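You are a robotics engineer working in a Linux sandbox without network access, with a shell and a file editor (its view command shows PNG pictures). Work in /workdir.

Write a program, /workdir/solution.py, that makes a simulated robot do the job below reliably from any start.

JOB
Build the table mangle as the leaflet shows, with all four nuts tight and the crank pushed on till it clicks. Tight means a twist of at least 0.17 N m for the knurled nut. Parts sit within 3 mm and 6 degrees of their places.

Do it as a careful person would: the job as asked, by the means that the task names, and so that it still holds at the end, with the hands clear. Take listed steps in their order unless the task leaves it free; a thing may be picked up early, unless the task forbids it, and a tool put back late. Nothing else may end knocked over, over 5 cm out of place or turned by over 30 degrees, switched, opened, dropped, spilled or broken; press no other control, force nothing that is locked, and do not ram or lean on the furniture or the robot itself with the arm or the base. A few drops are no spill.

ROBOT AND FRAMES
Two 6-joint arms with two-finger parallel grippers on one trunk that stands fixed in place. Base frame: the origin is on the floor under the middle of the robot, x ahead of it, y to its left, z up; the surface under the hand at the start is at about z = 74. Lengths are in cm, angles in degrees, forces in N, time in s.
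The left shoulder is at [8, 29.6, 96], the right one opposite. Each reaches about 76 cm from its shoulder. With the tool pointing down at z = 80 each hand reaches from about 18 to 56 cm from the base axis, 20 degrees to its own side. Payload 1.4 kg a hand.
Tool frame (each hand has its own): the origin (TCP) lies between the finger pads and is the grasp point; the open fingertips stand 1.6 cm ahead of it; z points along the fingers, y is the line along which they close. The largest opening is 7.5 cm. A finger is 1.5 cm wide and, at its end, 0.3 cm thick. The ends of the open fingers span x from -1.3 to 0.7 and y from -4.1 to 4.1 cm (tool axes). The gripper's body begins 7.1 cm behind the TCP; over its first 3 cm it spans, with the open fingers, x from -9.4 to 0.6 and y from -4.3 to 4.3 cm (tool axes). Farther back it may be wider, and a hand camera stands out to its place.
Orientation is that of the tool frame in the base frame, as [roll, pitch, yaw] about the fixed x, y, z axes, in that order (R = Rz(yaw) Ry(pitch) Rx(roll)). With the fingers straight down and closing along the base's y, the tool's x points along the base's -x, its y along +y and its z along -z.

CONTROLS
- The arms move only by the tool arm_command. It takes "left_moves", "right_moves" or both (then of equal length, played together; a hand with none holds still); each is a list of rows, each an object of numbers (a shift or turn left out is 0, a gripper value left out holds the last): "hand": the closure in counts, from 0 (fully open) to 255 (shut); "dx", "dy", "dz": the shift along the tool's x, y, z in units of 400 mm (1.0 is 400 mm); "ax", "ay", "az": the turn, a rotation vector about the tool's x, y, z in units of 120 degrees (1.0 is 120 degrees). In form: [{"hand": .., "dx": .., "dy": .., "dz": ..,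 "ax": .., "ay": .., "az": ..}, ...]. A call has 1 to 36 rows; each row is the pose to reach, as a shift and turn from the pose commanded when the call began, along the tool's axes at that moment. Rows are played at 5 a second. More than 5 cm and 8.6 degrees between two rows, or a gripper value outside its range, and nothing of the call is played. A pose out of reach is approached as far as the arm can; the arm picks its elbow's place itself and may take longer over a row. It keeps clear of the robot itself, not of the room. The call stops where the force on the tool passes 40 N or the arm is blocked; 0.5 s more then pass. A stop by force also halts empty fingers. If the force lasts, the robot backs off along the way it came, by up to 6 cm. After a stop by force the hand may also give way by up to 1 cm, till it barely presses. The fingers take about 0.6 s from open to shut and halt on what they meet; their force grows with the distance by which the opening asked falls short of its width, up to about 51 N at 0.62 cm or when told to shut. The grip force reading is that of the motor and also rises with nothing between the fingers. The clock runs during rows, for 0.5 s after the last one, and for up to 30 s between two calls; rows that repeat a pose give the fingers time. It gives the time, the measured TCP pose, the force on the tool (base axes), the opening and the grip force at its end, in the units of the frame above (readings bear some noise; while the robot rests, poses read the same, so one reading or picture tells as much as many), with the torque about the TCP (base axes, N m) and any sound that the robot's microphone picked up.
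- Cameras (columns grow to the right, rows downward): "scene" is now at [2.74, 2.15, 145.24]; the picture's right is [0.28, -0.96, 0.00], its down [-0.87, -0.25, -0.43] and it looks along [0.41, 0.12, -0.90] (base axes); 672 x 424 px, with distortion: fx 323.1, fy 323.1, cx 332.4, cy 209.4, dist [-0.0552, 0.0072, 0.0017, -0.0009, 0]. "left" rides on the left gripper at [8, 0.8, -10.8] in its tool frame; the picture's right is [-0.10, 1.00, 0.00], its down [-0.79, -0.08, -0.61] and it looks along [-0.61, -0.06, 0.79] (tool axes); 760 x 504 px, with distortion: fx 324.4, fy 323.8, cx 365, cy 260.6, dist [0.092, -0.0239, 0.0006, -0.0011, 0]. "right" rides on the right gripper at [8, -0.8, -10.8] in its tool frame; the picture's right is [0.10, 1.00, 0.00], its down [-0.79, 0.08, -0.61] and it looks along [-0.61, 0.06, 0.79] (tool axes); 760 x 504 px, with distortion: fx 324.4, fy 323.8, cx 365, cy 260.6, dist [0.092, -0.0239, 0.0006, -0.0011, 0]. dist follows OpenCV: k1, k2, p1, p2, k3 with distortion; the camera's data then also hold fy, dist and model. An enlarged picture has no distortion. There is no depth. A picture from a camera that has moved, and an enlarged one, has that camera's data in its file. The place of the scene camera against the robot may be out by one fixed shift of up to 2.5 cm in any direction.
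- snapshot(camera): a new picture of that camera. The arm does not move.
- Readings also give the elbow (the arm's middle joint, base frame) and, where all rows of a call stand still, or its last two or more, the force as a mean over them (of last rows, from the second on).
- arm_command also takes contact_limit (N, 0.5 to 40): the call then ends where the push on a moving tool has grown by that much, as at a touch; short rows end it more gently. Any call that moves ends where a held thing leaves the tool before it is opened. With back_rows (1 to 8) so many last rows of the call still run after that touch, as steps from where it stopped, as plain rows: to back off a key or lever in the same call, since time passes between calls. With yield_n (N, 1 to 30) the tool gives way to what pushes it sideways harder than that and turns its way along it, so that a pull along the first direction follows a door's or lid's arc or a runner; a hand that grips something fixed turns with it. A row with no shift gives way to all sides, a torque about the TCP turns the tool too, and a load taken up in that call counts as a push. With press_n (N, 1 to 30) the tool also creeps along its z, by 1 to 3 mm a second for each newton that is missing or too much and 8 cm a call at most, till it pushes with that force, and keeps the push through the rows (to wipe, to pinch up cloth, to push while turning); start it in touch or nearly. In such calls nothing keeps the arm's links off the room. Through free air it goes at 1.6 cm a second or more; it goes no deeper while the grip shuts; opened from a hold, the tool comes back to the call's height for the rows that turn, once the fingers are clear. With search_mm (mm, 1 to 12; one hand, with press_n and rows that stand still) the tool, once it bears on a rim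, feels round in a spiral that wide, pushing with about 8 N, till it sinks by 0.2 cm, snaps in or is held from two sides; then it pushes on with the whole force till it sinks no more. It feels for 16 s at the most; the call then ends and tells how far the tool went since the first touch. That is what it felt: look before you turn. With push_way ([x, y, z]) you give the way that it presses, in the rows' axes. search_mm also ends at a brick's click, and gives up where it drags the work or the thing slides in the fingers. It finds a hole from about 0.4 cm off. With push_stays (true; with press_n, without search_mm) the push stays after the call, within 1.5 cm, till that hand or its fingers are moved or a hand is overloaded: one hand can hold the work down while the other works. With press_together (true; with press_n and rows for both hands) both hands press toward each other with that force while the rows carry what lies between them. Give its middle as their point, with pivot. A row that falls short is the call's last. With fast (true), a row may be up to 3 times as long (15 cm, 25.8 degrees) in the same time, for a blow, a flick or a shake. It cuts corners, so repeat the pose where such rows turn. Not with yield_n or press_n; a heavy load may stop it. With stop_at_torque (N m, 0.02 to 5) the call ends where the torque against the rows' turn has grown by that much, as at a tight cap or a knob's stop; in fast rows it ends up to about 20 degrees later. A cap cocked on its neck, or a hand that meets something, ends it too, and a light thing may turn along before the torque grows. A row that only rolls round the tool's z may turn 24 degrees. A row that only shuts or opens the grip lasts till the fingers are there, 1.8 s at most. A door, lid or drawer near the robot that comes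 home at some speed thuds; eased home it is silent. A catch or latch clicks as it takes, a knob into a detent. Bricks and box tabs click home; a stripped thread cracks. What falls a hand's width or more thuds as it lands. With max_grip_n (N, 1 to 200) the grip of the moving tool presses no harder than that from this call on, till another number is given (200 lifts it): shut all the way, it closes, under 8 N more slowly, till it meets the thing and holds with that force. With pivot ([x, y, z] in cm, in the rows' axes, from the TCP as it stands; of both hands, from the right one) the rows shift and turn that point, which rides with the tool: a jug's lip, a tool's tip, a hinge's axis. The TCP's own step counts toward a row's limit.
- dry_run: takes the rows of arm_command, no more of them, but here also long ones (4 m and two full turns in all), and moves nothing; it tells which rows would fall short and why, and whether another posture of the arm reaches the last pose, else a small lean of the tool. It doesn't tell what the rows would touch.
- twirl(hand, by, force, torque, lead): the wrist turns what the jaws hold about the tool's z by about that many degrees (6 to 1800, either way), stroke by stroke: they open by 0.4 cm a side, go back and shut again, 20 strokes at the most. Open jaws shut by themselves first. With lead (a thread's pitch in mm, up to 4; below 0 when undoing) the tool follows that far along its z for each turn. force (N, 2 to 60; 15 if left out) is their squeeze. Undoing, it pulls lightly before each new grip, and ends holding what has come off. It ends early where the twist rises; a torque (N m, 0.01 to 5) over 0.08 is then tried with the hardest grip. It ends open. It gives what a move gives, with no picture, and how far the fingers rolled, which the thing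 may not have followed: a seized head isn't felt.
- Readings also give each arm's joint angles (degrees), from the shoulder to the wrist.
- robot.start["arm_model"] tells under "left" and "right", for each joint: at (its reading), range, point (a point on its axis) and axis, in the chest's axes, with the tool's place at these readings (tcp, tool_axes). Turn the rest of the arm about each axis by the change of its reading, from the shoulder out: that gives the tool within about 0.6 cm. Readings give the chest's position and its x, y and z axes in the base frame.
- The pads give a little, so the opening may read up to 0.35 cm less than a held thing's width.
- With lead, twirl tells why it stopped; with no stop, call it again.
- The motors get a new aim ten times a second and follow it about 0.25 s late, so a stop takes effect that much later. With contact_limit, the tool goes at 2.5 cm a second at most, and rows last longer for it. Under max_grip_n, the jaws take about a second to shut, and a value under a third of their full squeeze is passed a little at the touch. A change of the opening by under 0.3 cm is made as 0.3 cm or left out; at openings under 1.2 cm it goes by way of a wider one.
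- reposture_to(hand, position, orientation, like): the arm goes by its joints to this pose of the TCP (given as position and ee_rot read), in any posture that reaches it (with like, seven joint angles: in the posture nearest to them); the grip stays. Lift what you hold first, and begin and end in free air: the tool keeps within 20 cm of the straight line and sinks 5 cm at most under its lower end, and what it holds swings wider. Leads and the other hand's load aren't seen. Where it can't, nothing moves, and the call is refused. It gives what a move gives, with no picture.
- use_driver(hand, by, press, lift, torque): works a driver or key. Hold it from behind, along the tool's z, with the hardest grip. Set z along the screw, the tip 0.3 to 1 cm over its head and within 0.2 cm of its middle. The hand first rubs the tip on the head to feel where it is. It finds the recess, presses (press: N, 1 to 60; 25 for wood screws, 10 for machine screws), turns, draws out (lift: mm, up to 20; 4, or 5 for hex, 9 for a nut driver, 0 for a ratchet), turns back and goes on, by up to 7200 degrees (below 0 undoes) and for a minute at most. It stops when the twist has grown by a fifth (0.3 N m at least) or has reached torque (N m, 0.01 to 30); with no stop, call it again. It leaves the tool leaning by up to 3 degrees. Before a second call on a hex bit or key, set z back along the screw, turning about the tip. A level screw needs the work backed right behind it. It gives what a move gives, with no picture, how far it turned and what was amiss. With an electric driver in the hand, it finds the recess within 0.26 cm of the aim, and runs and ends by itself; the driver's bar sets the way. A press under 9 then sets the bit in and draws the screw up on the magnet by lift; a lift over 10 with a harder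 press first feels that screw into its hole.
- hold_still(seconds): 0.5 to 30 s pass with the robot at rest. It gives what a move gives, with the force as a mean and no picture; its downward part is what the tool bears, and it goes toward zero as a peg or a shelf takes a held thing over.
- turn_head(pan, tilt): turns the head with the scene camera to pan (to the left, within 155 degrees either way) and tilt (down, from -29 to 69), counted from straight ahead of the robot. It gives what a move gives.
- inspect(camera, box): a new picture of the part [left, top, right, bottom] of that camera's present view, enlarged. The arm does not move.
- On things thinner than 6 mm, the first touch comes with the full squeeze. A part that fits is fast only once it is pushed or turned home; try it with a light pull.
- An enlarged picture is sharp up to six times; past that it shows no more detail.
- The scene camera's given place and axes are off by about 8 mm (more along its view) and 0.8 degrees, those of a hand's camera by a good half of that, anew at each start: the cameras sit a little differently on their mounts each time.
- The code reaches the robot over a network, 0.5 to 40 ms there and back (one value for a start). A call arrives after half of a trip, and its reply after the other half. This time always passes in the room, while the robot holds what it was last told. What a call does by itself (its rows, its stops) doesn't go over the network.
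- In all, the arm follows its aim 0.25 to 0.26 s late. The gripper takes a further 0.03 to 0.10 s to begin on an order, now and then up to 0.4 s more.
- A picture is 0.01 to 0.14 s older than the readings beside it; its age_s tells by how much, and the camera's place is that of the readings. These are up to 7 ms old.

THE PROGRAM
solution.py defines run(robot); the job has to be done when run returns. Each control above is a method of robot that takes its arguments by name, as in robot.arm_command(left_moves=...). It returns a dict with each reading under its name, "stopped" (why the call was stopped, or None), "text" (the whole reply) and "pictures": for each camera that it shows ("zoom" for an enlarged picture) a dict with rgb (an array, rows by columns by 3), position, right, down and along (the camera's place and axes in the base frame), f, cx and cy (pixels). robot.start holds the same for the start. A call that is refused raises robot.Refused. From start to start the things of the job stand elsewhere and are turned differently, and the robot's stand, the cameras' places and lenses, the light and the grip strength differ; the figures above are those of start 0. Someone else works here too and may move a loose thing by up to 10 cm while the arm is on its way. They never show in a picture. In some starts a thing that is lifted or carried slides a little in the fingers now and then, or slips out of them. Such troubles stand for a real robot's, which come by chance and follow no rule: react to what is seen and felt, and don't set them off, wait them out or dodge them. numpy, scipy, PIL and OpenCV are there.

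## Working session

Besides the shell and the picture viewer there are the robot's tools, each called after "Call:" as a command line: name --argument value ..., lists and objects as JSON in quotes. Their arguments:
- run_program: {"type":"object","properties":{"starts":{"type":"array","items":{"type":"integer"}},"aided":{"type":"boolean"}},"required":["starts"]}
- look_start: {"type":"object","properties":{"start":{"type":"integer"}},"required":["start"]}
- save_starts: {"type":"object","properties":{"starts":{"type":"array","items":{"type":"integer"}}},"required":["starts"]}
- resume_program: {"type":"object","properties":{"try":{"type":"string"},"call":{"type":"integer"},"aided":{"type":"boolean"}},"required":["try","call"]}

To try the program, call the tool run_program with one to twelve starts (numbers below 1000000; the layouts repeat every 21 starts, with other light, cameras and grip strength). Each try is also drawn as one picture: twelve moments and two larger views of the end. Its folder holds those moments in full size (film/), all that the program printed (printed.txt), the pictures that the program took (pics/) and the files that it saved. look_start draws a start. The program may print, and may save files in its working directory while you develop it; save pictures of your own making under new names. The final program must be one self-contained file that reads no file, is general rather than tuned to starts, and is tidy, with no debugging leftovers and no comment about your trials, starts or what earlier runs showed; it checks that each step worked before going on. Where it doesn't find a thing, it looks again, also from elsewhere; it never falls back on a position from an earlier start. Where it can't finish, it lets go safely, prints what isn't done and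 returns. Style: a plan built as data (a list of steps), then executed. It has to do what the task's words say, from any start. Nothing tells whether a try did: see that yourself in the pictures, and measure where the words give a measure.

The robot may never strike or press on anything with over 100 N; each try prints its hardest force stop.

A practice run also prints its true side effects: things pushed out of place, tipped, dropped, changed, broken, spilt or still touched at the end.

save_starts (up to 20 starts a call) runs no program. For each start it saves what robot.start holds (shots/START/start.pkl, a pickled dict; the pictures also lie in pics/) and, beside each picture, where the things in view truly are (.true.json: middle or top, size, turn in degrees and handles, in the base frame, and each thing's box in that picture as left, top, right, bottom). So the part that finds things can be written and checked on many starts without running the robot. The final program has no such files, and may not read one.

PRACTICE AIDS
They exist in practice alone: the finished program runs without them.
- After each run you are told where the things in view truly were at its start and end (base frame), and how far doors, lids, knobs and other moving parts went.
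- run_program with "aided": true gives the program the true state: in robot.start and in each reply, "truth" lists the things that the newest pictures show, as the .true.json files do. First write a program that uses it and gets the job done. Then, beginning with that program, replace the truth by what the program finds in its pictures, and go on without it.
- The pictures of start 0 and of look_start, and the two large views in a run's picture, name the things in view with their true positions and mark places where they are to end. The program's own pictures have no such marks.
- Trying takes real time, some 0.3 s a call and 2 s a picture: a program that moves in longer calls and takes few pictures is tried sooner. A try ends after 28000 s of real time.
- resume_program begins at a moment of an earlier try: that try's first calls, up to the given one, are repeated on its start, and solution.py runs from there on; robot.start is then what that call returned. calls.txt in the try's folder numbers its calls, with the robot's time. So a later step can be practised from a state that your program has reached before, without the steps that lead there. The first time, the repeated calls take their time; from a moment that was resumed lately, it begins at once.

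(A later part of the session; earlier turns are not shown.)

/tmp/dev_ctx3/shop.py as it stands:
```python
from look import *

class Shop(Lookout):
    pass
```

```bash
cd /workdir/dev; wc -l *.py | tail -50; cat e11.py; cat devtools.py
```

```text
   106 kin.py
    99 lib0.py
   219 look.py
    21 m1.py
    13 m2.py
    38 maps.py
    10 mont.py
   301 move.py
    46 p1.py
   176 parts.py
     3 parts0.py
    11 q1.py
    10 q10.py
    24 q11.py
    10 q12.py
    32 q13.py
    24 q14.py
    13 q2.py
     8 q3.py
    28 q4.py
    14 q5.py
    33 q6.py
     6 q7.py
    26 q8.py
     9 q9.py
    20 s1.py
     9 s2.py
    22 s3.py
    17 s4.py
    24 s5.py
    10 s6.py
   269 see.py
   303 shop.py
   109 space.py
    15 t1.py
     6 t2.py
    21 t3.py
    12 v1.py
    48 v10.py
    26 v11.py
     7 v12.py
    10 v2.py
    15 v3.py
    22 v4.py
    21 v5.py
    19 v6.py
    22 v7.py
    11 v8.py
     5 v9.py
  4341 total
from devtools import *
@guarded
def run(robot):
    shop=Fitter(robot);DEV['shop']=shop
    shop.prepare();save_state(shop,'map')
    do_steps(shop,robot,[0,1,2,3,4,5,6,7,8,9,10,11,12,19,21,22],6)
from job import *
import pickle,time,os,traceback,io,json
np.set_printoptions(precision=2,suppress=True,linewidth=200)
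UNITS=np.array([1,1,1,57.3,57.3,57.3])
DEV=dict(log=None,n=0,calls=0,t0=time.time(),robot=None)
def overlay(view,items):
    img=view.rgb.copy()
    for sh,T in items:
        t=Trace(view,sh,T,.1,(),700)
        for u,c in zip(t.uv,t.contour): cv2.circle(img,tuple(int(a) for a in np.round(u*16)),10,(0,255,0) if c else (0,255,255),-1,cv2.LINE_AA,4)
    return img
def trace(*a,view=None,items=()):
    if DEV['log'] is None: DEV['log']=open('log.txt','w');os.makedirs('dbg',exist_ok=True)
    def f(x):
        if isinstance(x,(float,np.floating)): return '%.2f'%x
        if isinstance(x,tuple): return '('+' '.join(map(f,x))+')'
        if isinstance(x,np.ndarray) and x.ndim==1: return '['+' '.join('%.2f'%v for v in x)+']'
        return str(x)
    s='c%d %s'%(DEV['calls'],' '.join(map(f,a)))
    if view is not None:
        DEV['n']+=1;s+=' #%d'%DEV['n'];cv2.imwrite('dbg/%03d.jpg'%DEV['n'],overlay(view,items)[...,::-1],[1,85])
        pickle.dump(dict(call=getattr(view,'call',None),T=view.T,f=view.f,c=view.c,tool=getattr(view,'tool',None),width=getattr(view,'width',None),items=[T for _,T in items],text=s),open('dbg/%03d.pkl'%DEV['n'],'wb'))
    print(s,file=DEV['log'],flush=True)
class Counted:
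    def __init__(s,r): s._r=r;s.start=r.start;s.Refused=r.Refused;s.truth={}
    def __getattr__(s,name):
        f=getattr(s._r,name)
        def g(**k):
            r=f(**k);DEV['calls']+=1;s.last=r
            if r.get('truth'): s.truth=r['truth']
            if r.get('stopped') or name in('twirl',) or any(w in r.get('text','') for w in('sound','click','thud','crack','heard','short','reach','clear','itself')): trace('REPLY',name,{a:b for a,b in k.items() if 'moves' not in a},' | '.join(l for l in r['text'].split('\n') if not l.startswith(('left_','right_','chest','head','truth','left joints','right joints')))[:600])
            return r
        return g
_look=Arm.look
def _look2(self,*a,**k):
    v=_look(self,*a,**k);v.call=DEV['calls'];v.width=self.opening;return v
Arm.look=_look2
NAMES={'mangle frame':FRAME,'coil spring':SPRING,'wide peg board':PEG_BOARD,**{k.name:k for k in PARTS}}
def from_truth(t):
    k=NAMES[t['name']];c=np.array(t['centre'])
    R=turn_z(t['yaw']-90) if 'roller' in k.name else turn_z(t['yaw'])
    return Thing(k,shift(*c)@R@shift(*-k.shape.centre))
class _P(pickle.Pickler):
    def persistent_id(s,o):
        if isinstance(o,Kind): return ('kind',o.name)
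        if isinstance(o,Counted): return ('robot',0)
        if isinstance(o,Shape):
            for k in PARTS+FIXTURES:
                if k.shape is o: return ('shape',k.name)
        if isinstance(o,type) and o.__module__==Shop.__module__: return ('class',o.__name__)
        if isinstance(o,dict) and 'pictures' in o and 'text' in o: return ('reply',0)
def save_state(shop,tag):
    shop.left.take_reply(shop.robot.hold_still(seconds=0.5))
    with open('state_%s.pkl'%tag,'wb') as f:
        _P(f).dump((DEV['calls'],shop))
    trace('STATE',tag,'t=%.0f'%shop.left.reply['t'],'real=%.0f'%(time.time()-DEV['t0']))
def load_state(path,robot):
    class U(pickle.Unpickler):
        def persistent_load(s,p):
            K={k.name:k for k in PARTS+FIXTURES}
            return {'kind':lambda:K[p[1]],'shape':lambda:K[p[1]].shape,'robot':lambda:robot,'class':lambda:globals()[p[1]],'reply':lambda:robot.start}[p[0]]()
    DEV['calls'],shop=U(open('/workdir/runs/'+path,'rb')).load();shop.__class__=Fitter;DEV['shop']=shop
    for a in shop.arms: a.shunned=getattr(a,'shunned',[]);a.clicks=0;a.measured=reading_pose(robot.start,a.side) if a.side+'_position' in robot.start else a.measured
    if len(shop.left.errors)!=len(ERROR_MEAN):
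        for a in shop.arms: a.errors=ERROR_MEAN*ERROR_SIGNS[a.side]
        shop.carry(fit_errors(shop.arms,shop.sightings))
    return shop
def upright(shop):
    for t in shop.of_kind(WOOD):
        if t.T[2,2]<-.5: t.T=t.T@TURNED_OVER
REC=[]
_play=Arm.play
def _play2(self,commands,*a,**k):
    r=_play(self,commands,*a,**k)
    REC.append((DEV['calls'],self.side,np.array(commands[-1]),self.measured,np.array(self['wrist_force']),np.array(self['torque']),self['width'],r))
    return r
Arm.play=_play2
def guarded(f):
    def run(robot):
        robot=Counted(robot)
        try: f(robot)
        except Exception: trace(traceback.format_exc())
        pickle.dump(REC,open('rec.pkl','wb'));trace('END real=%.0f'%(time.time()-DEV['t0']))
    return run
def dbg_view(run,n):
    import glob
    d=glob.glob('/workdir/runs/%03d_*'%run)[0];m=pickle.load(open(d+'/dbg/%03d.pkl'%n,'rb'))
    js=[(f,json.load(open(f))) for f in sorted(glob.glob(d+'/pics/*_zoom.json'))]
    ref=cv2.imread(d+'/dbg/%03d.jpg'%n).astype(float)
    c=[(np.abs(cv2.imread(f[:-4]+'png')-ref).mean(),f,j) for f,j in js if abs(j['f']-m['f'])<.6 and abs(j['cx']-m['c'][0])<.6 and abs(j['cy']-m['c'][1])<.6]
    _,f,j=min(c,key=lambda x:x[0]);v=View(dict(j,rgb=cv2.imread(f[:-4]+'png')[...,::-1]),m['T'])
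    v.tool,v.items,v.width,v.file=m['tool'],m['items'],m['width'],f
    if v.tool is not None: v.cover=[(hand(v.width)[0],v.tool,.12)]
    return v
def truth(robot,*names,fresh=True):
    t=robot.snapshot(camera='scene')['truth'] if fresh else robot.truth;F=[x for x in t if x['name']=='mangle frame'][0];c=np.array(F['centre'])-(0,0,10.7)
    yaw=F['yaw'] if 'shop' not in DEV or abs(wrap(F['yaw']-level(DEV['shop'].frame.T)[2]))<90 else F['yaw']+180
    for x in t:
        if any(n in x['name'] for n in names):
            p=apply(turn_z(-yaw),np.array(x['centre'])-c)
            if abs(p[1])<11 and abs(p[0])<26: trace('  TRUE',x['name'],p,wrap(x['yaw']-yaw),'tilt',x.get('tilt'),np.array(x.get('foot_top_z',[74,74]))-74)
def frame_truth(shop,T):
    if not shop.robot.truth: return []
    F=[x for x in shop.robot.snapshot(camera='scene')['truth'] if x['name']=='mangle frame'][0];c=apply(T,FRAME.shape.centre)
    return ['TRUE',np.array(F['centre'])-c,(F['yaw']-level(T)[2]+90)%180-90,'tilt',F.get('tilt')]
_gauge=Fitter.gauge
def _gauge2(self,arm,spread):
    _gauge(self,arm,spread);t=self.robot.truth;th=arm.held
    F=[x for x in t if x['name']=='mangle frame'] if t else []
    c=[x for x in t if NAMES.get(x['name']) is th.kind] if F else []
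    if c:
        F=F[0];yaw=F['yaw']+180*(abs(wrap(F['yaw']-level(self.frame.T)[2]))>90);mine=apply(inv(self.frame.T),th.centre)
        e=min([mine-apply(turn_z(-yaw),np.array(x['centre'])-F['centre']+(0,0,10.7)) for x in c],key=np.linalg.norm);trace('  ERR',th.kind.name,e,'tilt',np.degrees(np.arccos(abs(th.T[2,2]))),[x.get('tilt') for x in c])
Fitter.gauge=_gauge2
def do_steps(shop,robot,steps,tries=4):
    for i in steps:
        trace('STEP',i,PLAN[i].action,PLAN[i].kind.name)
        try: shop.persist(getattr(shop,PLAN[i].action),PLAN[i],tries=tries)
        except Exception as e:
            trace('FAILED',i,traceback.format_exc() if not isinstance(e,Trouble) else e)
            try: shop.recover()
            except Exception: trace(traceback.format_exc())
            if i<6: raise
        if robot.truth and i: truth(robot,PLAN[i].kind.name,*['drive']*(i>20))
        save_state(shop,str(i))
```

```bash
cd /workdir/dev; cat job.py
```

```text
from move import *
from contextlib import suppress

# ---------------------------------------------------------------- the plan

class Step:
    """Something to do with a part: its place in the frame, the way that it comes from, and how far out along it it enters.

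    A part is let go at one of its release lengths, with the fingers opened by spare, in any of its free turns.
    It goes in straight, unless it has a path of shifts and tilts."""

    def __init__(self, action, kind, place, entry, way=UP, releases=(0.,), spare=1., path=(), turns=(np.eye(4),)):
        self.action, self.kind, self.place, self.entry, self.way = action, kind, place, entry, np.array(way, float)
        self.releases, self.spare, self.path, self.turns = releases, spare, path, turns


ENDS = (CHEEK, -CHEEK)
STUDS = [(x, y) for x in ENDS for y in (STUD, -STUD)]
DRIVE_AXIS, TOP_AXIS, NUT_SEAT, THREAD = 8.2, 13.15, 20.12, 0.6
CRANK_PLACE, HUB_END = shift(15.1, 0, DRIVE_AXIS), (2.92, 0, 0)
# The pan goes between its ribs with one corner first, then with one side, then whole.
PAN_CORNER = shift(10, -2.75, BASE_TOP)
ROCKING = [PAN_CORNER @ shift(x, y, z) @ turn_y(pitch) @ turn_x(roll) @ inv(PAN_CORNER) for x, y, z, pitch, roll in
           [(-0.45, 0.4, 0.85, 4, 8), (-0.45, 0.4, -0.2, 4, 8), (0.6, 0.4, -0.2, 4, 8), (0.6, 0.4, -0.1, 0, 8),
            (0.3, -0.7, -0.1, 0, 8), (0.3, -0.7, -0.15, 0, 0), (0, 0, -0.3, 0, 0)]]
PLAN = [Step('set_up', FRAME, np.eye(4), 0.),
        Step('fit', PAN, shift(z=BASE_TOP), 0.5, path=ROCKING),
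        *[Step('fit', WOOD, shift(x, 0, SLOT_FLOOR), 10.65, releases=(7., 7.7, 8.4, 9.1)) for x in ENDS],
        Step('fit', DRIVE_ROLLER, shift(z=DRIVE_AXIS), 8.85),
        Step('fit', TOP_ROLLER, shift(z=TOP_AXIS), 3.9),
        *[Step('fit', BRASS, shift(x, 0, 13.5), 2.75, releases=(0.8, 1.4)) for x in ENDS],
        *[Step('fit', SPRING, shift(x, 0, 16.5), 1.2, spare=0.8) for x in ENDS],
        Step('fit', RAIL, shift(z=SPACER_TOP), 2.1),
        *[step for x, y in STUDS for step in (Step('fit', NUT, shift(x, y, NUT_SEAT + THREAD), 0.7, releases=(0.1,)),
                                              Step('tighten', NUT, shift(x, y, NUT_SEAT), THREAD, spare=1.1))],
        *[Step('fit', BOARD, shift(0, y, BRACKET_TOP), 1.5, releases=(0., 0.7), spare=0.7) for y in (BOARD_PEG, -BOARD_PEG)],
        Step('fit', CRANK, CRANK_PLACE, 2.1, way=(1, 0, 0), releases=(0.5,), turns=ABOUT_X),
        Step('click', CRANK, CRANK_PLACE, 2.1, way=(1, 0, 0), turns=ABOUT_X)]
HOVER, BRINK, PECK, POKE_RUN_UP = 1.2, 0.35, 0.14, 4.
PECKS = [[(0, 0)], [(0, 0), (-1, 0), (1, 0)], [(0, -1), (0, 1), (-2, 0), (2, 0)], [(-1, -1), (1, 1), (-1, 1), (1, -1)],
         [(-3, 0), (3, 0), (0, -2), (0, 2)]]
PITCH, LEAST_STROKE, LONGEST_STROKE = 0.1, 60., 112.5
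RUNNING_GRIP, SEATING_TWIST, TIGHT_TWIST, LEAST_TWIST = 25., 0.18, 0.36, 0.28


# ---------------------------------------------------------------- fitting the parts

class Fitter(Mover):
    """Fits parts into the frame."""

    def side_view(self, points):
        """A picture from the scene camera, with the camera's pose fitted to the frame."""
        frame = self.frame
        view = self.scene_view(np.vstack([points, apply(frame.T, frame.shape.corners)]), 1.5)
        starts = [frame.T @ shift(a, b) for a in (-0.7, 0, 0.7) for b in (-0.7, 0, 0.7)]
        score, T, _ = best_fit([view], frame.shape, starts, stiffness(0.8, 1.), 0.3, self.cover(frame), 3, 0.05)
        trace('side', score, untwist(inv(frame.T) @ T) * UNITS)  #DEV
        view.T = frame.T @ inv(T) @ view.T
        return [view] if score > 0.3 else []

    def gauge(self, arm, spread):
        """Measures the frame and the held part in the same pictures."""
        thing = arm.held
        thing.T = arm.T @ arm.in_hand
        views = [self.pictured(arm, thing, 2.5)]
        if thing.kind.small and spread > 0.2:
            views.insert(0, arm.look())
        if self.see_frame(views, spread) < 0.25:
            raise Trouble('the frame is not where it was')
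        if not thing.kind.small:
            views += self.side_view(apply(thing.T, thing.shape.corners))
        if not any(self.see_held(arm, views, slide) for slide in (spread, 0.5, 1.2) if slide >= spread):
            raise Trouble(f'the {thing.kind.name} is not to be made out in the fingers')

    def on_way(self, arm, step, place, length):
        """The pose of the tool with its part some length out from its place."""
        return self.frame.T @ shift(*step.way * length) @ place @ inv(arm.in_hand)

    def length_out(self, arm, step, place):
        return step.way @ (inv(self.frame.T) @ arm.T @ arm.in_hand - place)[:3, 3]

    def approach(self, arm, step, place):
        """Carries the held part to where its way in begins, far enough out for the errors of the map."""
        lengths = step.entry + HOVER + np.arange(0, 6.1, 0.75)
        q, room = arm.joints(np.array([self.on_way(arm, step, place, length) for length in lengths]))
        clear = arm.free(q, self.relief(), arm.opening, 1.2, apply(arm.in_hand, step.kind.skin), shy=False)
        self.go(arm, self.on_way(arm, step, place, lengths[np.argmax(clear | (np.r_[room[1:], 0] < 4))]))

    def align(self, arm, step, place):
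        """Brings the held part to the brink of its way in, till the pictures ask for no more change."""
        length, first = max(step.entry + HOVER, self.length_out(arm, step, place)), None
        for _ in range(6):
            before = self.on_way(arm, step, place, length)
            if first:
                self.set_frame(first[0])
                arm.in_hand = first[1]
            self.gauge(arm, 0.12 if first else 0.5)
            distance, angle = gap(before @ arm.in_hand, self.on_way(arm, step, place, length) @ arm.in_hand)
            change = distance + math.radians(angle) * step.kind.shape.radius
            trace('align', step.kind.name, length, change, untwist(inv(self.frame.T @ place) @ arm.held.T) * UNITS, 'sag', arm.sag * UNITS)  #DEV
            if first and change < 0.15:
                break
            if change > 0.6:
                arm.reach(self.on_way(arm, step, place, length), 0.5)
            if not first and length < step.entry + HOVER + 1.6:
                first = self.frame.T, arm.in_hand
            length = step.entry + (BRINK if first else HOVER)
            arm.reach(self.on_way(arm, step, place, length), 0.3 if first else 0.8)

    def lower(self, arm, step, place, release):
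        """Takes the held part along its way to where it is let go. Returns whether it got there."""
        if step.path:
            arm.move([self.frame.T @ motion @ place @ inv(twist(arm.sag) @ arm.in_hand) for motion in step.path], 0.25)
            trace('rocked', untwist(inv(self.frame.T @ place) @ arm.T @ arm.in_hand) * UNITS, np.array(arm['wrist_force']))  #DEV
            return self.length_out(arm, step, place) < 0.2
        length, end = step.entry + BRINK, release - 0.12
        while length > end:
            length = max(end, length - (0.9 if length > step.entry - 1 or length < 2 else 2.))
            arm.feel(self.on_way(arm, step, place, length), 0.2 if length > step.entry - 1 else 0.4, 22.)
            trace('lower', length, untwist(inv(self.frame.T @ place) @ arm.T @ arm.in_hand) * UNITS, np.array(arm['wrist_force']))  #DEV
            if self.length_out(arm, step, place) > max(length + 0.25, release + min(0.5, (step.entry - release) / 2)):
                return False
        return True

    def insert(self, arm, step, place, release):
        """Puts the held part in; where it catches, draws it back and tries a little to one side."""
        self.approach(arm, step, place)
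        for pecks in PECKS:
            self.check_grip(arm)
            self.align(arm, step, place)
            sideways = unit(np.cross(step.way, (arm.held.centre - (arm.T @ arm.mount)[:3, 3]) @ self.frame.T[:3, :3]))
            for a, b in pecks:
                aim = shift(*PECK * (a * np.cross(sideways, step.way) + b * sideways)) @ place
                if a or b:
                    arm.reach(self.on_way(arm, step, aim, step.entry + BRINK), 0.3)
                if self.lower(arm, step, aim, release):
                    return
                arm.reach(self.on_way(arm, step, aim, step.entry + HOVER), 0.6)
        raise Trouble(f'the {step.kind.name} does not go in')

    def see_fitted(self, arm, thing, step):
        """Measures where a part has come to sit. Returns the score of the fit and the pose in the frame's coordinates."""
        place = shift(*step.place[:3, 3] - thing.place[:3, 3]) @ thing.place
        views = [arm.look()] + ([self.pictured(arm, thing, 2.)] if thing.kind.small else [])
        self.see_frame(views, 0.3)
        views += self.side_view(apply(thing.T, thing.shape.corners))
        starts = [self.frame.T @ shift(*step.way * length) @ place @ turn
                  for length in np.arange(0, step.entry + 0.5, 0.3) for turn in step.turns]
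        hold = stiffness(0.2, (2. if len(step.turns) == 1 else 10., 2., 2.))
        score, T, _ = best_fit(views, thing.shape, starts, hold, 0.1 if len(step.turns) == 1 else 0.3, self.cover(thing), 4, 0.04)
        trace('fitted', thing.kind.name, score, untwist(inv(self.frame.T @ place) @ T) * UNITS, view=views[-1], items=[(thing.shape, T)])  #DEV
        return score, inv(self.frame.T) @ T

    def poke_for(self, spot, way, n=12000):
        """The cost, the arm and the tool's pose that suit best to press on a spot with the shut fingertips.

        The spot, the way of the push and the pose are given in the frame's coordinates."""
        F, relief, options = self.frame.T, self.relief(), []
        pointing = unit(way + 0.7 * self.rng.normal(size=(n, 3)))
        poses = fingertip_poses(np.array(spot), pointing[pointing @ way > 0.35], self.rng)
        for arm in self.arms:
            T = poses[arm.joints(F @ poses)[1] > 6][:500]
            q, room = arm.joints(np.array([F @ shift(*-way * length) @ T for length in np.linspace(0.8, POKE_RUN_UP, 3)]))
            ok = (room.min(0) > 4) & arm.free(q, relief, 0, 0.3, shy=False).all(0)
            give = np.abs(arm.strain(F @ T[ok], F[:3, :3] @ way * 25)).max(-1, initial=0)
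            cost = give / 5 + 0.2 * np.maximum(0, 6 + give - room[:, ok].min(0)) + 2 * (1 - T[ok, :3, 2] @ way)
            options += [(c, arm, U) for c, U in zip(cost, T[ok])]
        return min(options, key=lambda o: o[0], default=(np.inf, None, None))

    def poke(self, spot, way, forces):
        """Presses on a spot of the assembly harder and harder, till something clicks. Returns the arm."""
        cost, arm, T = self.poke_for(spot, way)
        if arm is None:
            raise Trouble('no hand gets to where it has to press')
        trace('poke', arm.side, cost, T[:3, 2], T[:3, 0])  #DEV
        self.go(arm, self.frame.T @ shift(*-way * POKE_RUN_UP) @ T, 0.)
        self.see_frame([arm.look()], 0.5)
        direction, clicks = self.frame.T[:3, :3] @ way, arm.clicks
        arm.reach(self.frame.T @ shift(*-way) @ T)
        arm.feel(self.frame.T @ T)
        for force in forces:
            length = np.clip((arm.T - self.frame.T @ T)[:3, 3] @ direction, -0.5, 2.)
            stopped = arm.push(shift(*direction * (length + 0.1)) @ self.frame.T @ T, force * direction)
            trace('poked', force, (inv(self.frame.T) @ arm.T - T)[:3, 3], gap(self.frame.T @ T, arm.T)[1], np.array(arm['wrist_force']) @ self.frame.T[:3, :3], arm.clicks)  #DEV
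            if stopped or arm.clicks > clicks:
                break
        arm.push(arm.T, 0 * UP)
        arm.move(self.frame.T @ shift(*-way * POKE_RUN_UP) @ T, 1.)
        arm.settle()
        return arm

    def set_up(self, step):
        """Puts the frame within reach, and lets its x point to the end at which the crank is better fitted."""
        self.place_frame()
        roller, crank = (next(s for s in PLAN if s.kind is kind) for kind in (DRIVE_ROLLER, CRANK))
        rollers, poses, costs = self.find(DRIVE_ROLLER), self.frame.T @ HALF_TURN, []
        for T in poses:
            self.set_frame(T)
            relief = self.relief(*self.of_kind(*PARTS[1:]))
            cost = [self.poke_for(apply(CRANK_PLACE, HUB_END), -crank.way)[0], 20., 20.]
            with suppress(NoGrip):
                cost[1] = self.legs_for(rollers, list(self.stations(roller, relief)))[3]
            with suppress(NoGrip):
                cost[2] = cheapest(list(self.stations(crank, relief)))[0].costs.min()
            swing = apply(T @ CRANK_PLACE @ np.array(ABOUT_X), CRANK.skin)
            costs.append(np.minimum(cost, 20).sum() + 20 * (not relief.clear(swing, 0.5, 0).all()))
            trace('crank end', level(T), np.array(cost), costs[-1])  #DEV
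        self.set_frame(poses[np.argmin(costs)])

    def click(self, step):
        """Presses the crank home."""
        crank = self.fitted(step)
        clicks = sum(arm.clicks for arm in self.arms)
        arm = self.poke(apply(crank.place, HUB_END), -step.way, (8, 14, 20, 26, 31))
        self.see_fitted(self.visit(apply(crank.T, CRANK.skin[::9]), 20, 30) or arm, crank, step)
        if sum(arm.clicks for arm in self.arms) == clicks:
            raise Trouble('the crank does not click')

    def stations(self, step, relief):
        """The poses at which the part of a step may be let go, each with its release length."""
        stations, F = {}, self.frame.T
        for k, release in enumerate(step.releases):
            motions = [shift(*step.way * length) for length in np.linspace(0, step.entry + HOVER - release, 4)]
            motions += [raised(motion, 0.8) for motion in step.path]
            if step.action == 'tighten':
                motions += [shift(z=length) @ step.place @ turn_z(-angle) @ inv(step.place)
                            for length in (0, step.entry) for angle in np.linspace(0, LEAST_STROKE, 3)]
            for turn in step.turns:
                T = F @ shift(*step.way * release) @ step.place @ turn
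                stations[Station(step.kind, T, self.arms, relief, F @ motions @ inv(F), step.spare, False, k)] = release
        return stations

    def find(self, kind):
        """The loose things of some kind; what is missing is looked for first."""
        for search in (self.survey, lambda: self.sweep([kind], self.last_place)):
            if self.missing([kind]):
                search()
        loose = [t for t in self.of_kind(kind) if t.place is None]
        if not loose:
            self.seen[:] = False
            raise Trouble(f'no {kind.name} is to be seen')
        return loose

    def leave(self, arm, step, place):
        thing = arm.held
        arm.open(arm.width + step.spare)
        arm.held, thing.place, thing.T = None, place, self.frame.T @ place
        arm.move(shift(*self.frame.T[:3, :3] @ UP * 3) @ arm.aim, 1.)
        score, place = self.see_fitted(arm, thing, step)
        if thing.kind is CRANK and score > 0.3:
            thing.place = place
            self.set_frame(self.frame.T)

    def fit(self, step):
        things = self.find(step.kind)
        stations = self.stations(step, self.relief(*things))
        arm, station, T = self.fetch(things, list(stations))
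        release = stations[station]
        place = shift(*-step.way * release) @ inv(self.frame.T) @ T
        self.insert(arm, step, place, release)
        self.leave(arm, step, place)

    def fitted(self, step):
        return min((t for t in self.of_kind(step.kind) if t.place is not None), key=lambda t: gap(t.place, step.place)[0])

    def stroke_angles(self, arm, step, place, relief):
        """The angles about its stud through which a nut can be turned in one stroke."""
        angles = np.arange(-LONGEST_STROKE, LONGEST_STROKE + 1, 7.5)
        q, room = arm.joints(np.array([[self.on_way(arm, step, place @ turn_z(-a), length) for a in angles] for length in (0, step.entry)]))
        ok = ((room > 4) & arm.free(q, relief, arm.width + step.spare, shy=False)).all(0)
        ok |= (angles >= 0) & (angles <= LEAST_STROKE)
        stretch = np.cumsum(~ok)
        angles = angles[ok & (stretch == stretch[len(angles) // 2])]
        return angles[np.abs(angles - np.median(angles) - 1) <= LONGEST_STROKE / 2 + 3.7]

    def see_nut(self, arm, nut, step, length):
        """Measures how far a nut on its stud stands over its seat."""
        views = [self.pictured(arm, nut, 3.5)]
        self.see_frame(views, 0.25)
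        starts = [self.frame.T @ shift(z=length + dz) @ step.place for dz in np.arange(-0.6, 0.61, 0.2)]
        score, T, _ = best_fit(views, nut.shape, starts, stiffness((0.005, 0.005, 0.3), 0.2), 0.07, self.cover(nut), 3, 0.035)
        length = (inv(self.frame.T @ step.place) @ T)[2, 3]
        trace('nut', score, length, view=views[0], items=[(nut.shape, T)])  #DEV
        if score < 0.4:
            raise Trouble('the nut is not to be made out on its stud')
        nut.place = shift(z=max(length, 0)) @ step.place
        self.set_frame(self.frame.T)
        return length

    def try_twist(self, arm, poses):
        """Turns a nut by small steps with the hardest grip till it resists as a tight one. Returns the greatest twist."""
        arm.close(200)
        twists = []
        for T in between(poses[0], poses[4], 1., 2.5):
            arm.move([T] * 2)
            twists.append(arm['torque'][2])
            if twists[-1] > TIGHT_TWIST or len(twists) > 3 and max(twists) < SEATING_TWIST:
                break
        trace('twists', np.array(twists))  #DEV
        return np.mean(sorted(twists)[-2:])

    def tighten(self, step):
        """Runs a nut down its stud stroke by stroke, and turns it tight."""
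        nut = self.fitted(step)
        relief = self.relief(nut)
        station, k, turn, g = cheapest(list(self.stations(step, relief)))
        arm, place = self.arms[k], step.place @ NUT.turns[turn]
        arm.in_hand, arm.width = inv(NUT.grips[g]), NUT.widths[g]
        angles, length, opening = self.stroke_angles(arm, step, place, relief), step.entry, arm.width + step.spare
        self.go(arm, self.on_way(arm, step, place, step.entry + HOVER + 0.6), opening)
        length = self.see_nut(arm, nut, step, length)
        arm.reach(self.on_way(arm, step, place, length))
        arm.sweep_through([self.on_way(arm, step, place @ turn_z(-a), length) for a in angles[angles <= 0][::-1]])
        seated, advance = False, PITCH * np.ptp(angles) / 360
        for count in range(int(2 * THREAD / advance)):
            if count % 5 == 0 or seated:
                length = self.see_nut(arm, nut, step, length)
            poses = [self.on_way(arm, step, place @ turn_z(-a), max(0, length) - 0.04) for a in angles]
            if gap(arm.aim, poses[0])[0] > 0.08:
                arm.move(poses[0])
            if (seated or length < -0.12) and self.try_twist(arm, poses) > LEAST_TWIST and length < 0.22:
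                arm.move(arm.T)
                arm.open(opening)
                arm.move(raised(arm.aim, 3), 1.)
                return
            now = int(np.argmin([gap(T, arm.aim)[1] for T in poses]))
            seated = arm.sweep_through(poses[now:], 255, max_grip_n=RUNNING_GRIP, stop_at_torque=SEATING_TWIST)
            trace('stroke', length, untwist(inv(poses[-1]) @ arm.T) * UNITS, np.array(arm['wrist_force']), arm['torque'][2], arm['width'])  #DEV
            now = int(np.argmin([gap(T, arm.aim)[1] for T in poses]))
            arm.sweep_through(poses[now::-1], closure_for(opening))
            length -= advance
        raise Trouble('the nut does not come tight')

    def recover(self):
        """Gets the hands clear and empty after a trouble."""
        for arm in self.arms:
            if arm.held:
                with suppress(Trouble):
                    self.check_grip(arm)
            arm.back_off(self.relief())
            if arm.held:
                self.put_down(arm)

    def persist(self, action, *arguments, tries=10):
        """Does something, and begins it again after each trouble."""
        for attempt in range(tries):
            try:
                if attempt:
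                    self.recover()
                return action(*arguments)
            except Trouble as trouble:
                trace('TROUBLE', trouble)  #DEV
                if attempt == tries - 1:
                    raise

    def prepare(self):
        """Maps the table, and learns the errors of the arms and their cameras."""
        self.persist(self.map_table, tries=3)
        for arm, count in zip(self.arms, (9, 7)):
            arm.find_mount()
            self.persist(self.calibrate, arm, count, tries=3)
            self.persist(self.park, arm)
        self.persist(self.survey)
        self.persist(self.sweep, PARTS)
```

Call:
run_program --starts '[33,30,37,32]' --aided true

```text
start 33: the program ran to its end; ended at 1463 s after 885 calls; force stops 0; side effects: none; picture: runs/037_start33/film.png
truly, at the start (base frame, cm): mangle frame middle [54.3, 24.5, 84.7], turned -3.0 degrees; drip pan middle [39.3, 68.5, 75.0], turned 133.0 degrees; drive roller middle [46.9, 42.9, 77.4], turned 97.0 degrees; top roller middle [44.5, 51.4, 77.4], turned -83.0 degrees; wooden bearing middle [22.4, -21.6, 75.8], turned 111.0 degrees; brass bearing middle [47.6, -14.7, 76.1], turned 93.0 degrees; coil spring middle [45.1, 4.4, 75.3], turned -30.0 degrees; feed board middle [39.5, -12.0, 74.6], turned -90.0 degrees; wooden bearing middle [52.7, 8.8, 75.1], turned 6.0 degrees; brass bearing middle [61.0, -12.1, 76.1], turned 100.0 degrees; coil spring middle [29.7, -15.5, 76.2], turned -17.0 degrees; feed board middle [54.0, -13.0, 74.6], turned -91.0 degrees; top rail middle [30.6, 19.3, 75.9], turned -96.0 degrees; knurled nut middle [34.8, -10.1, 75.1], turned 98.0 degrees; knurled nut middle [34.8, -18.9, 74.8], turned -42.0 degrees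; knurled nut middle [48.9, -21.2, 74.8], turned 91.0 degrees
truly, at the end (base frame, cm): mangle frame middle [36.8, 22.7, 84.7], turned 71.0 degrees; drip pan middle [36.5, 21.8, 76.9], turned -123.0 degrees; drive roller middle [36.4, 21.6, 82.2], turned -19.0 degrees; top roller middle [36.8, 22.5, 87.1], turned 161.0 degrees; brass bearing middle [32.6, 10.9, 89.6], turned 71.0 degrees; coil spring middle [32.4, 10.9, 91.8], turned 47.0 degrees; feed board middle [43.7, 20.3, 83.8], turned 72.0 degrees; wooden bearing middle [32.7, 10.9, 80.7], turned 71.0 degrees; brass bearing middle [40.9, 34.5, 89.6], turned 71.0 degrees; coil spring middle [40.8, 34.6, 91.8], turned 137.0 degrees; feed board middle [54.0, -13.0, 74.6], turned -91.0 degrees; top rail middle [36.9, 22.7, 95.2], turned -109.0 degrees; knurled nut middle [34.8, -10.1, 75.1], turned 98.0 degrees; knurled nut middle [34.8, -18.9, 74.8], turned -42.0 degrees; knurled nut middle [48.9, -21.2, 74.8], turned 91.0 degrees; knurled nut middle [40.6, 13.4, 76.2], turned -82.0 degrees

start 30: the program ran to its end; ended at 2207 s after 1225 calls; force stops 1, the hardest at 42 N; side effects: none; picture: runs/037_start30/film.png
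truly, at the start (base frame, cm): mangle frame middle [64.9, 16.8, 84.7], turned 82.0 degrees; drive roller middle [39.1, 37.4, 77.4], turned 90.0 degrees; top roller middle [37.7, 46.1, 77.4], turned -90.0 degrees; wooden bearing middle [35.2, -16.3, 75.5], turned -11.0 degrees; brass bearing middle [49.6, 6.6, 76.1], turned -106.0 degrees; coil spring middle [48.3, -17.4, 75.3], turned -139.0 degrees; feed board middle [41.8, -10.3, 74.6], turned -86.0 degrees; wooden bearing middle [61.4, -15.2, 75.1], turned -79.0 degrees; brass bearing middle [60.7, -6.7, 76.1], turned -108.0 degrees; coil spring middle [32.6, -0.8, 75.3], turned 88.0 degrees; feed board middle [53.5, -17.0, 74.6], turned -90.0 degrees; top rail middle [37.0, 19.2, 75.9], turned -8.0 degrees; knurled nut middle [26.6, 5.9, 74.8], turned -103.0 degrees; knurled nut middle [40.1, -28.8, 74.8], turned 115.0 degrees; knurled nut middle [46.1, -5.5, 75.1], turned -89.0 degrees; knurled nut middle [49.1, 1.4, 74.8], turned 39.0 degrees
truly, at the end (base frame, cm): mangle frame middle [36.2, 14.9, 84.7], turned 46.0 degrees; drip pan middle [36.2, 15.0, 76.7], turned 48.0 degrees; drive roller middle [37.4, 16.2, 82.2], turned 136.0 degrees; top roller middle [36.2, 14.8, 87.1], turned 136.0 degrees; wooden bearing middle [44.9, 24.0, 80.7], turned 46.0 degrees; brass bearing middle [44.9, 24.0, 89.6], turned -134.0 degrees; coil spring middle [27.5, 6.0, 91.8], turned -51.0 degrees; feed board middle [31.2, 19.9, 83.0], turned 46.0 degrees; wooden bearing middle [27.6, 5.9, 80.7], turned 46.0 degrees; brass bearing middle [27.6, 5.9, 89.6], turned 46.0 degrees; coil spring middle [44.7, 24.1, 91.8], turned 74.0 degrees; feed board middle [53.5, -17.0, 74.6], turned -90.0 degrees; top rail middle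 [36.2, 14.9, 95.2], turned 47.0 degrees; knurled nut middle [31.0, -38.1, 74.8], turned -130.0 degrees; knurled nut middle [40.1, -28.8, 74.8], turned 115.0 degrees; knurled nut middle [46.1, -5.5, 75.1], turned -89.0 degrees

start 37: the program ran to its end; ended at 1379 s after 863 calls; force stops 0; side effects: none; picture: runs/037_start37/film.png
truly, at the start (base frame, cm): mangle frame middle [47.6, 20.5, 84.7], turned 108.0 degrees; drive roller middle [43.7, 43.1, 77.4], turned 86.0 degrees; top roller middle [42.9, 51.9, 77.4], turned -94.0 degrees; wooden bearing middle [21.3, 0.5, 75.1], turned 176.0 degrees; brass bearing middle [62.0, -16.0, 76.1], turned -141.0 degrees; coil spring middle [27.0, -22.5, 76.2], turned 107.0 degrees; feed board middle [39.5, -12.0, 74.6], turned -90.0 degrees; wooden bearing middle [46.2, -4.3, 75.1], turned 119.0 degrees; brass bearing middle [57.8, -2.8, 76.1], turned 7.0 degrees; coil spring middle [36.2, -3.4, 75.3], turned 138.0 degrees; feed board middle [54.7, -20.4, 74.6], turned -92.0 degrees; top rail middle [25.8, 20.0, 75.9], turned -92.0 degrees; knurled nut middle [29.6, -32.6, 74.8], turned 75.0 degrees; knurled nut middle [47.0, -11.8, 74.8], turned 174.0 degrees; knurled nut middle [25.1, -13.2, 75.7], turned 108.0 degrees; knurled nut middle [45.6, -17.4, 74.8], turned 166.0 degrees
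truly, at the end (base frame, cm): mangle frame middle [41.6, 20.9, 84.7], turned 80.0 degrees; drive roller middle [41.3, 19.5, 82.2], turned -10.0 degrees; top roller middle [41.6, 21.0, 87.1], turned 170.0 degrees; wooden bearing middle [43.9, 33.3, 80.7], turned -100.0 degrees; coil spring middle [43.6, 33.3, 91.8], turned 165.0 degrees; feed board middle [48.5, 19.7, 83.0], turned -100.0 degrees; wooden bearing middle [39.4, 8.6, 80.7], turned 80.0 degrees; brass bearing middle [43.8, 33.2, 89.6], turned 80.0 degrees; coil spring middle [39.2, 8.6, 91.8], turned 148.0 degrees; feed board middle [54.7, -20.4, 74.6], turned -92.0 degrees; top rail middle [41.7, 20.8, 95.2], turned -100.0 degrees; knurled nut middle [29.6, -32.6, 74.8], turned 75.0 degrees; knurled nut middle [47.0, -11.8, 74.8], turned 174.0 degrees; knurled nut middle [13.1, 10.8, 5.7], turned -173.0 degrees; knurled nut middle [45.6, -17.4, 74.8], turned 166.0 degrees; crank middle [43.0, -2.9, 75.3], turned 120.0 degrees

start 32: the program ran to its end; ended at 2167 s after 1602 calls; force stops 0; side effects: none; picture: runs/037_start32/film.png
truly, at the start (base frame, cm): mangle frame middle [52.1, 17.6, 84.7], turned -88.0 degrees; drip pan middle [38.5, 64.3, 75.0], turned -37.0 degrees; drive roller middle [43.6, 38.0, 77.4], turned 87.0 degrees; top roller middle [42.7, 46.8, 77.4], turned -93.0 degrees; wooden bearing middle [39.7, -35.2, 75.1], turned 80.0 degrees; brass bearing middle [38.3, -39.8, 76.1], turned -179.0 degrees; coil spring middle [30.1, -38.4, 75.3], turned -162.0 degrees; feed board middle [44.5, -17.0, 74.6], turned -90.0 degrees; wooden bearing middle [63.4, -8.6, 75.1], turned -145.0 degrees; brass bearing middle [61.3, -2.5, 76.1], turned 162.0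 degrees; coil spring middle [34.9, -9.2, 76.2], turned -32.0 degrees; feed board middle [58.4, -32.5, 74.6], turned -104.0 degrees; top rail middle [32.9, 16.2, 75.9], turned -89.0 degrees; knurled nut middle [29.3, -23.2, 75.7], turned 129.0 degrees; knurled nut middle [34.0, -23.4, 75.7], turned 49.0 degrees; knurled nut middle [44.4, -35.0, 74.8], turned -5.0 degrees
truly, at the end (base frame, cm): mangle frame middle [43.6, 15.3, 84.7], turned -120.0 degrees; drip pan middle [38.5, 64.3, 75.0], turned -37.0 degrees; drive roller middle [43.6, 38.0, 77.4], turned 87.0 degrees; top roller middle [42.7, 46.8, 77.4], turned -93.0 degrees; wooden bearing middle [39.7, -35.2, 75.1], turned 80.0 degrees; brass bearing middle [38.3, -39.8, 76.1], turned -179.0 degrees; coil spring middle [30.1, -38.4, 75.3], turned -162.0 degrees; feed board middle [52.5, -17.1, 74.6], turned -89.0 degrees; wooden bearing middle [63.4, -8.6, 75.1], turned -145.0 degrees; brass bearing middle [61.3, -2.5, 76.1], turned 162.0 degrees; coil spring middle [34.9, -9.2, 76.2], turned -32.0 degrees; feed board middle [58.4, -32.5, 74.6], turned -104.0 degrees; top rail middle [32.3, 16.0, 75.9], turned -108.0 degrees; knurled nut middle [29.3, -23.2, 75.7], turned 129.0 degrees; knurled nut middle [34.0, -23.4, 75.7], turned 49.0 degrees; knurled nut middle [44.4, -35.0, 74.8], turned -5.0 degrees
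```

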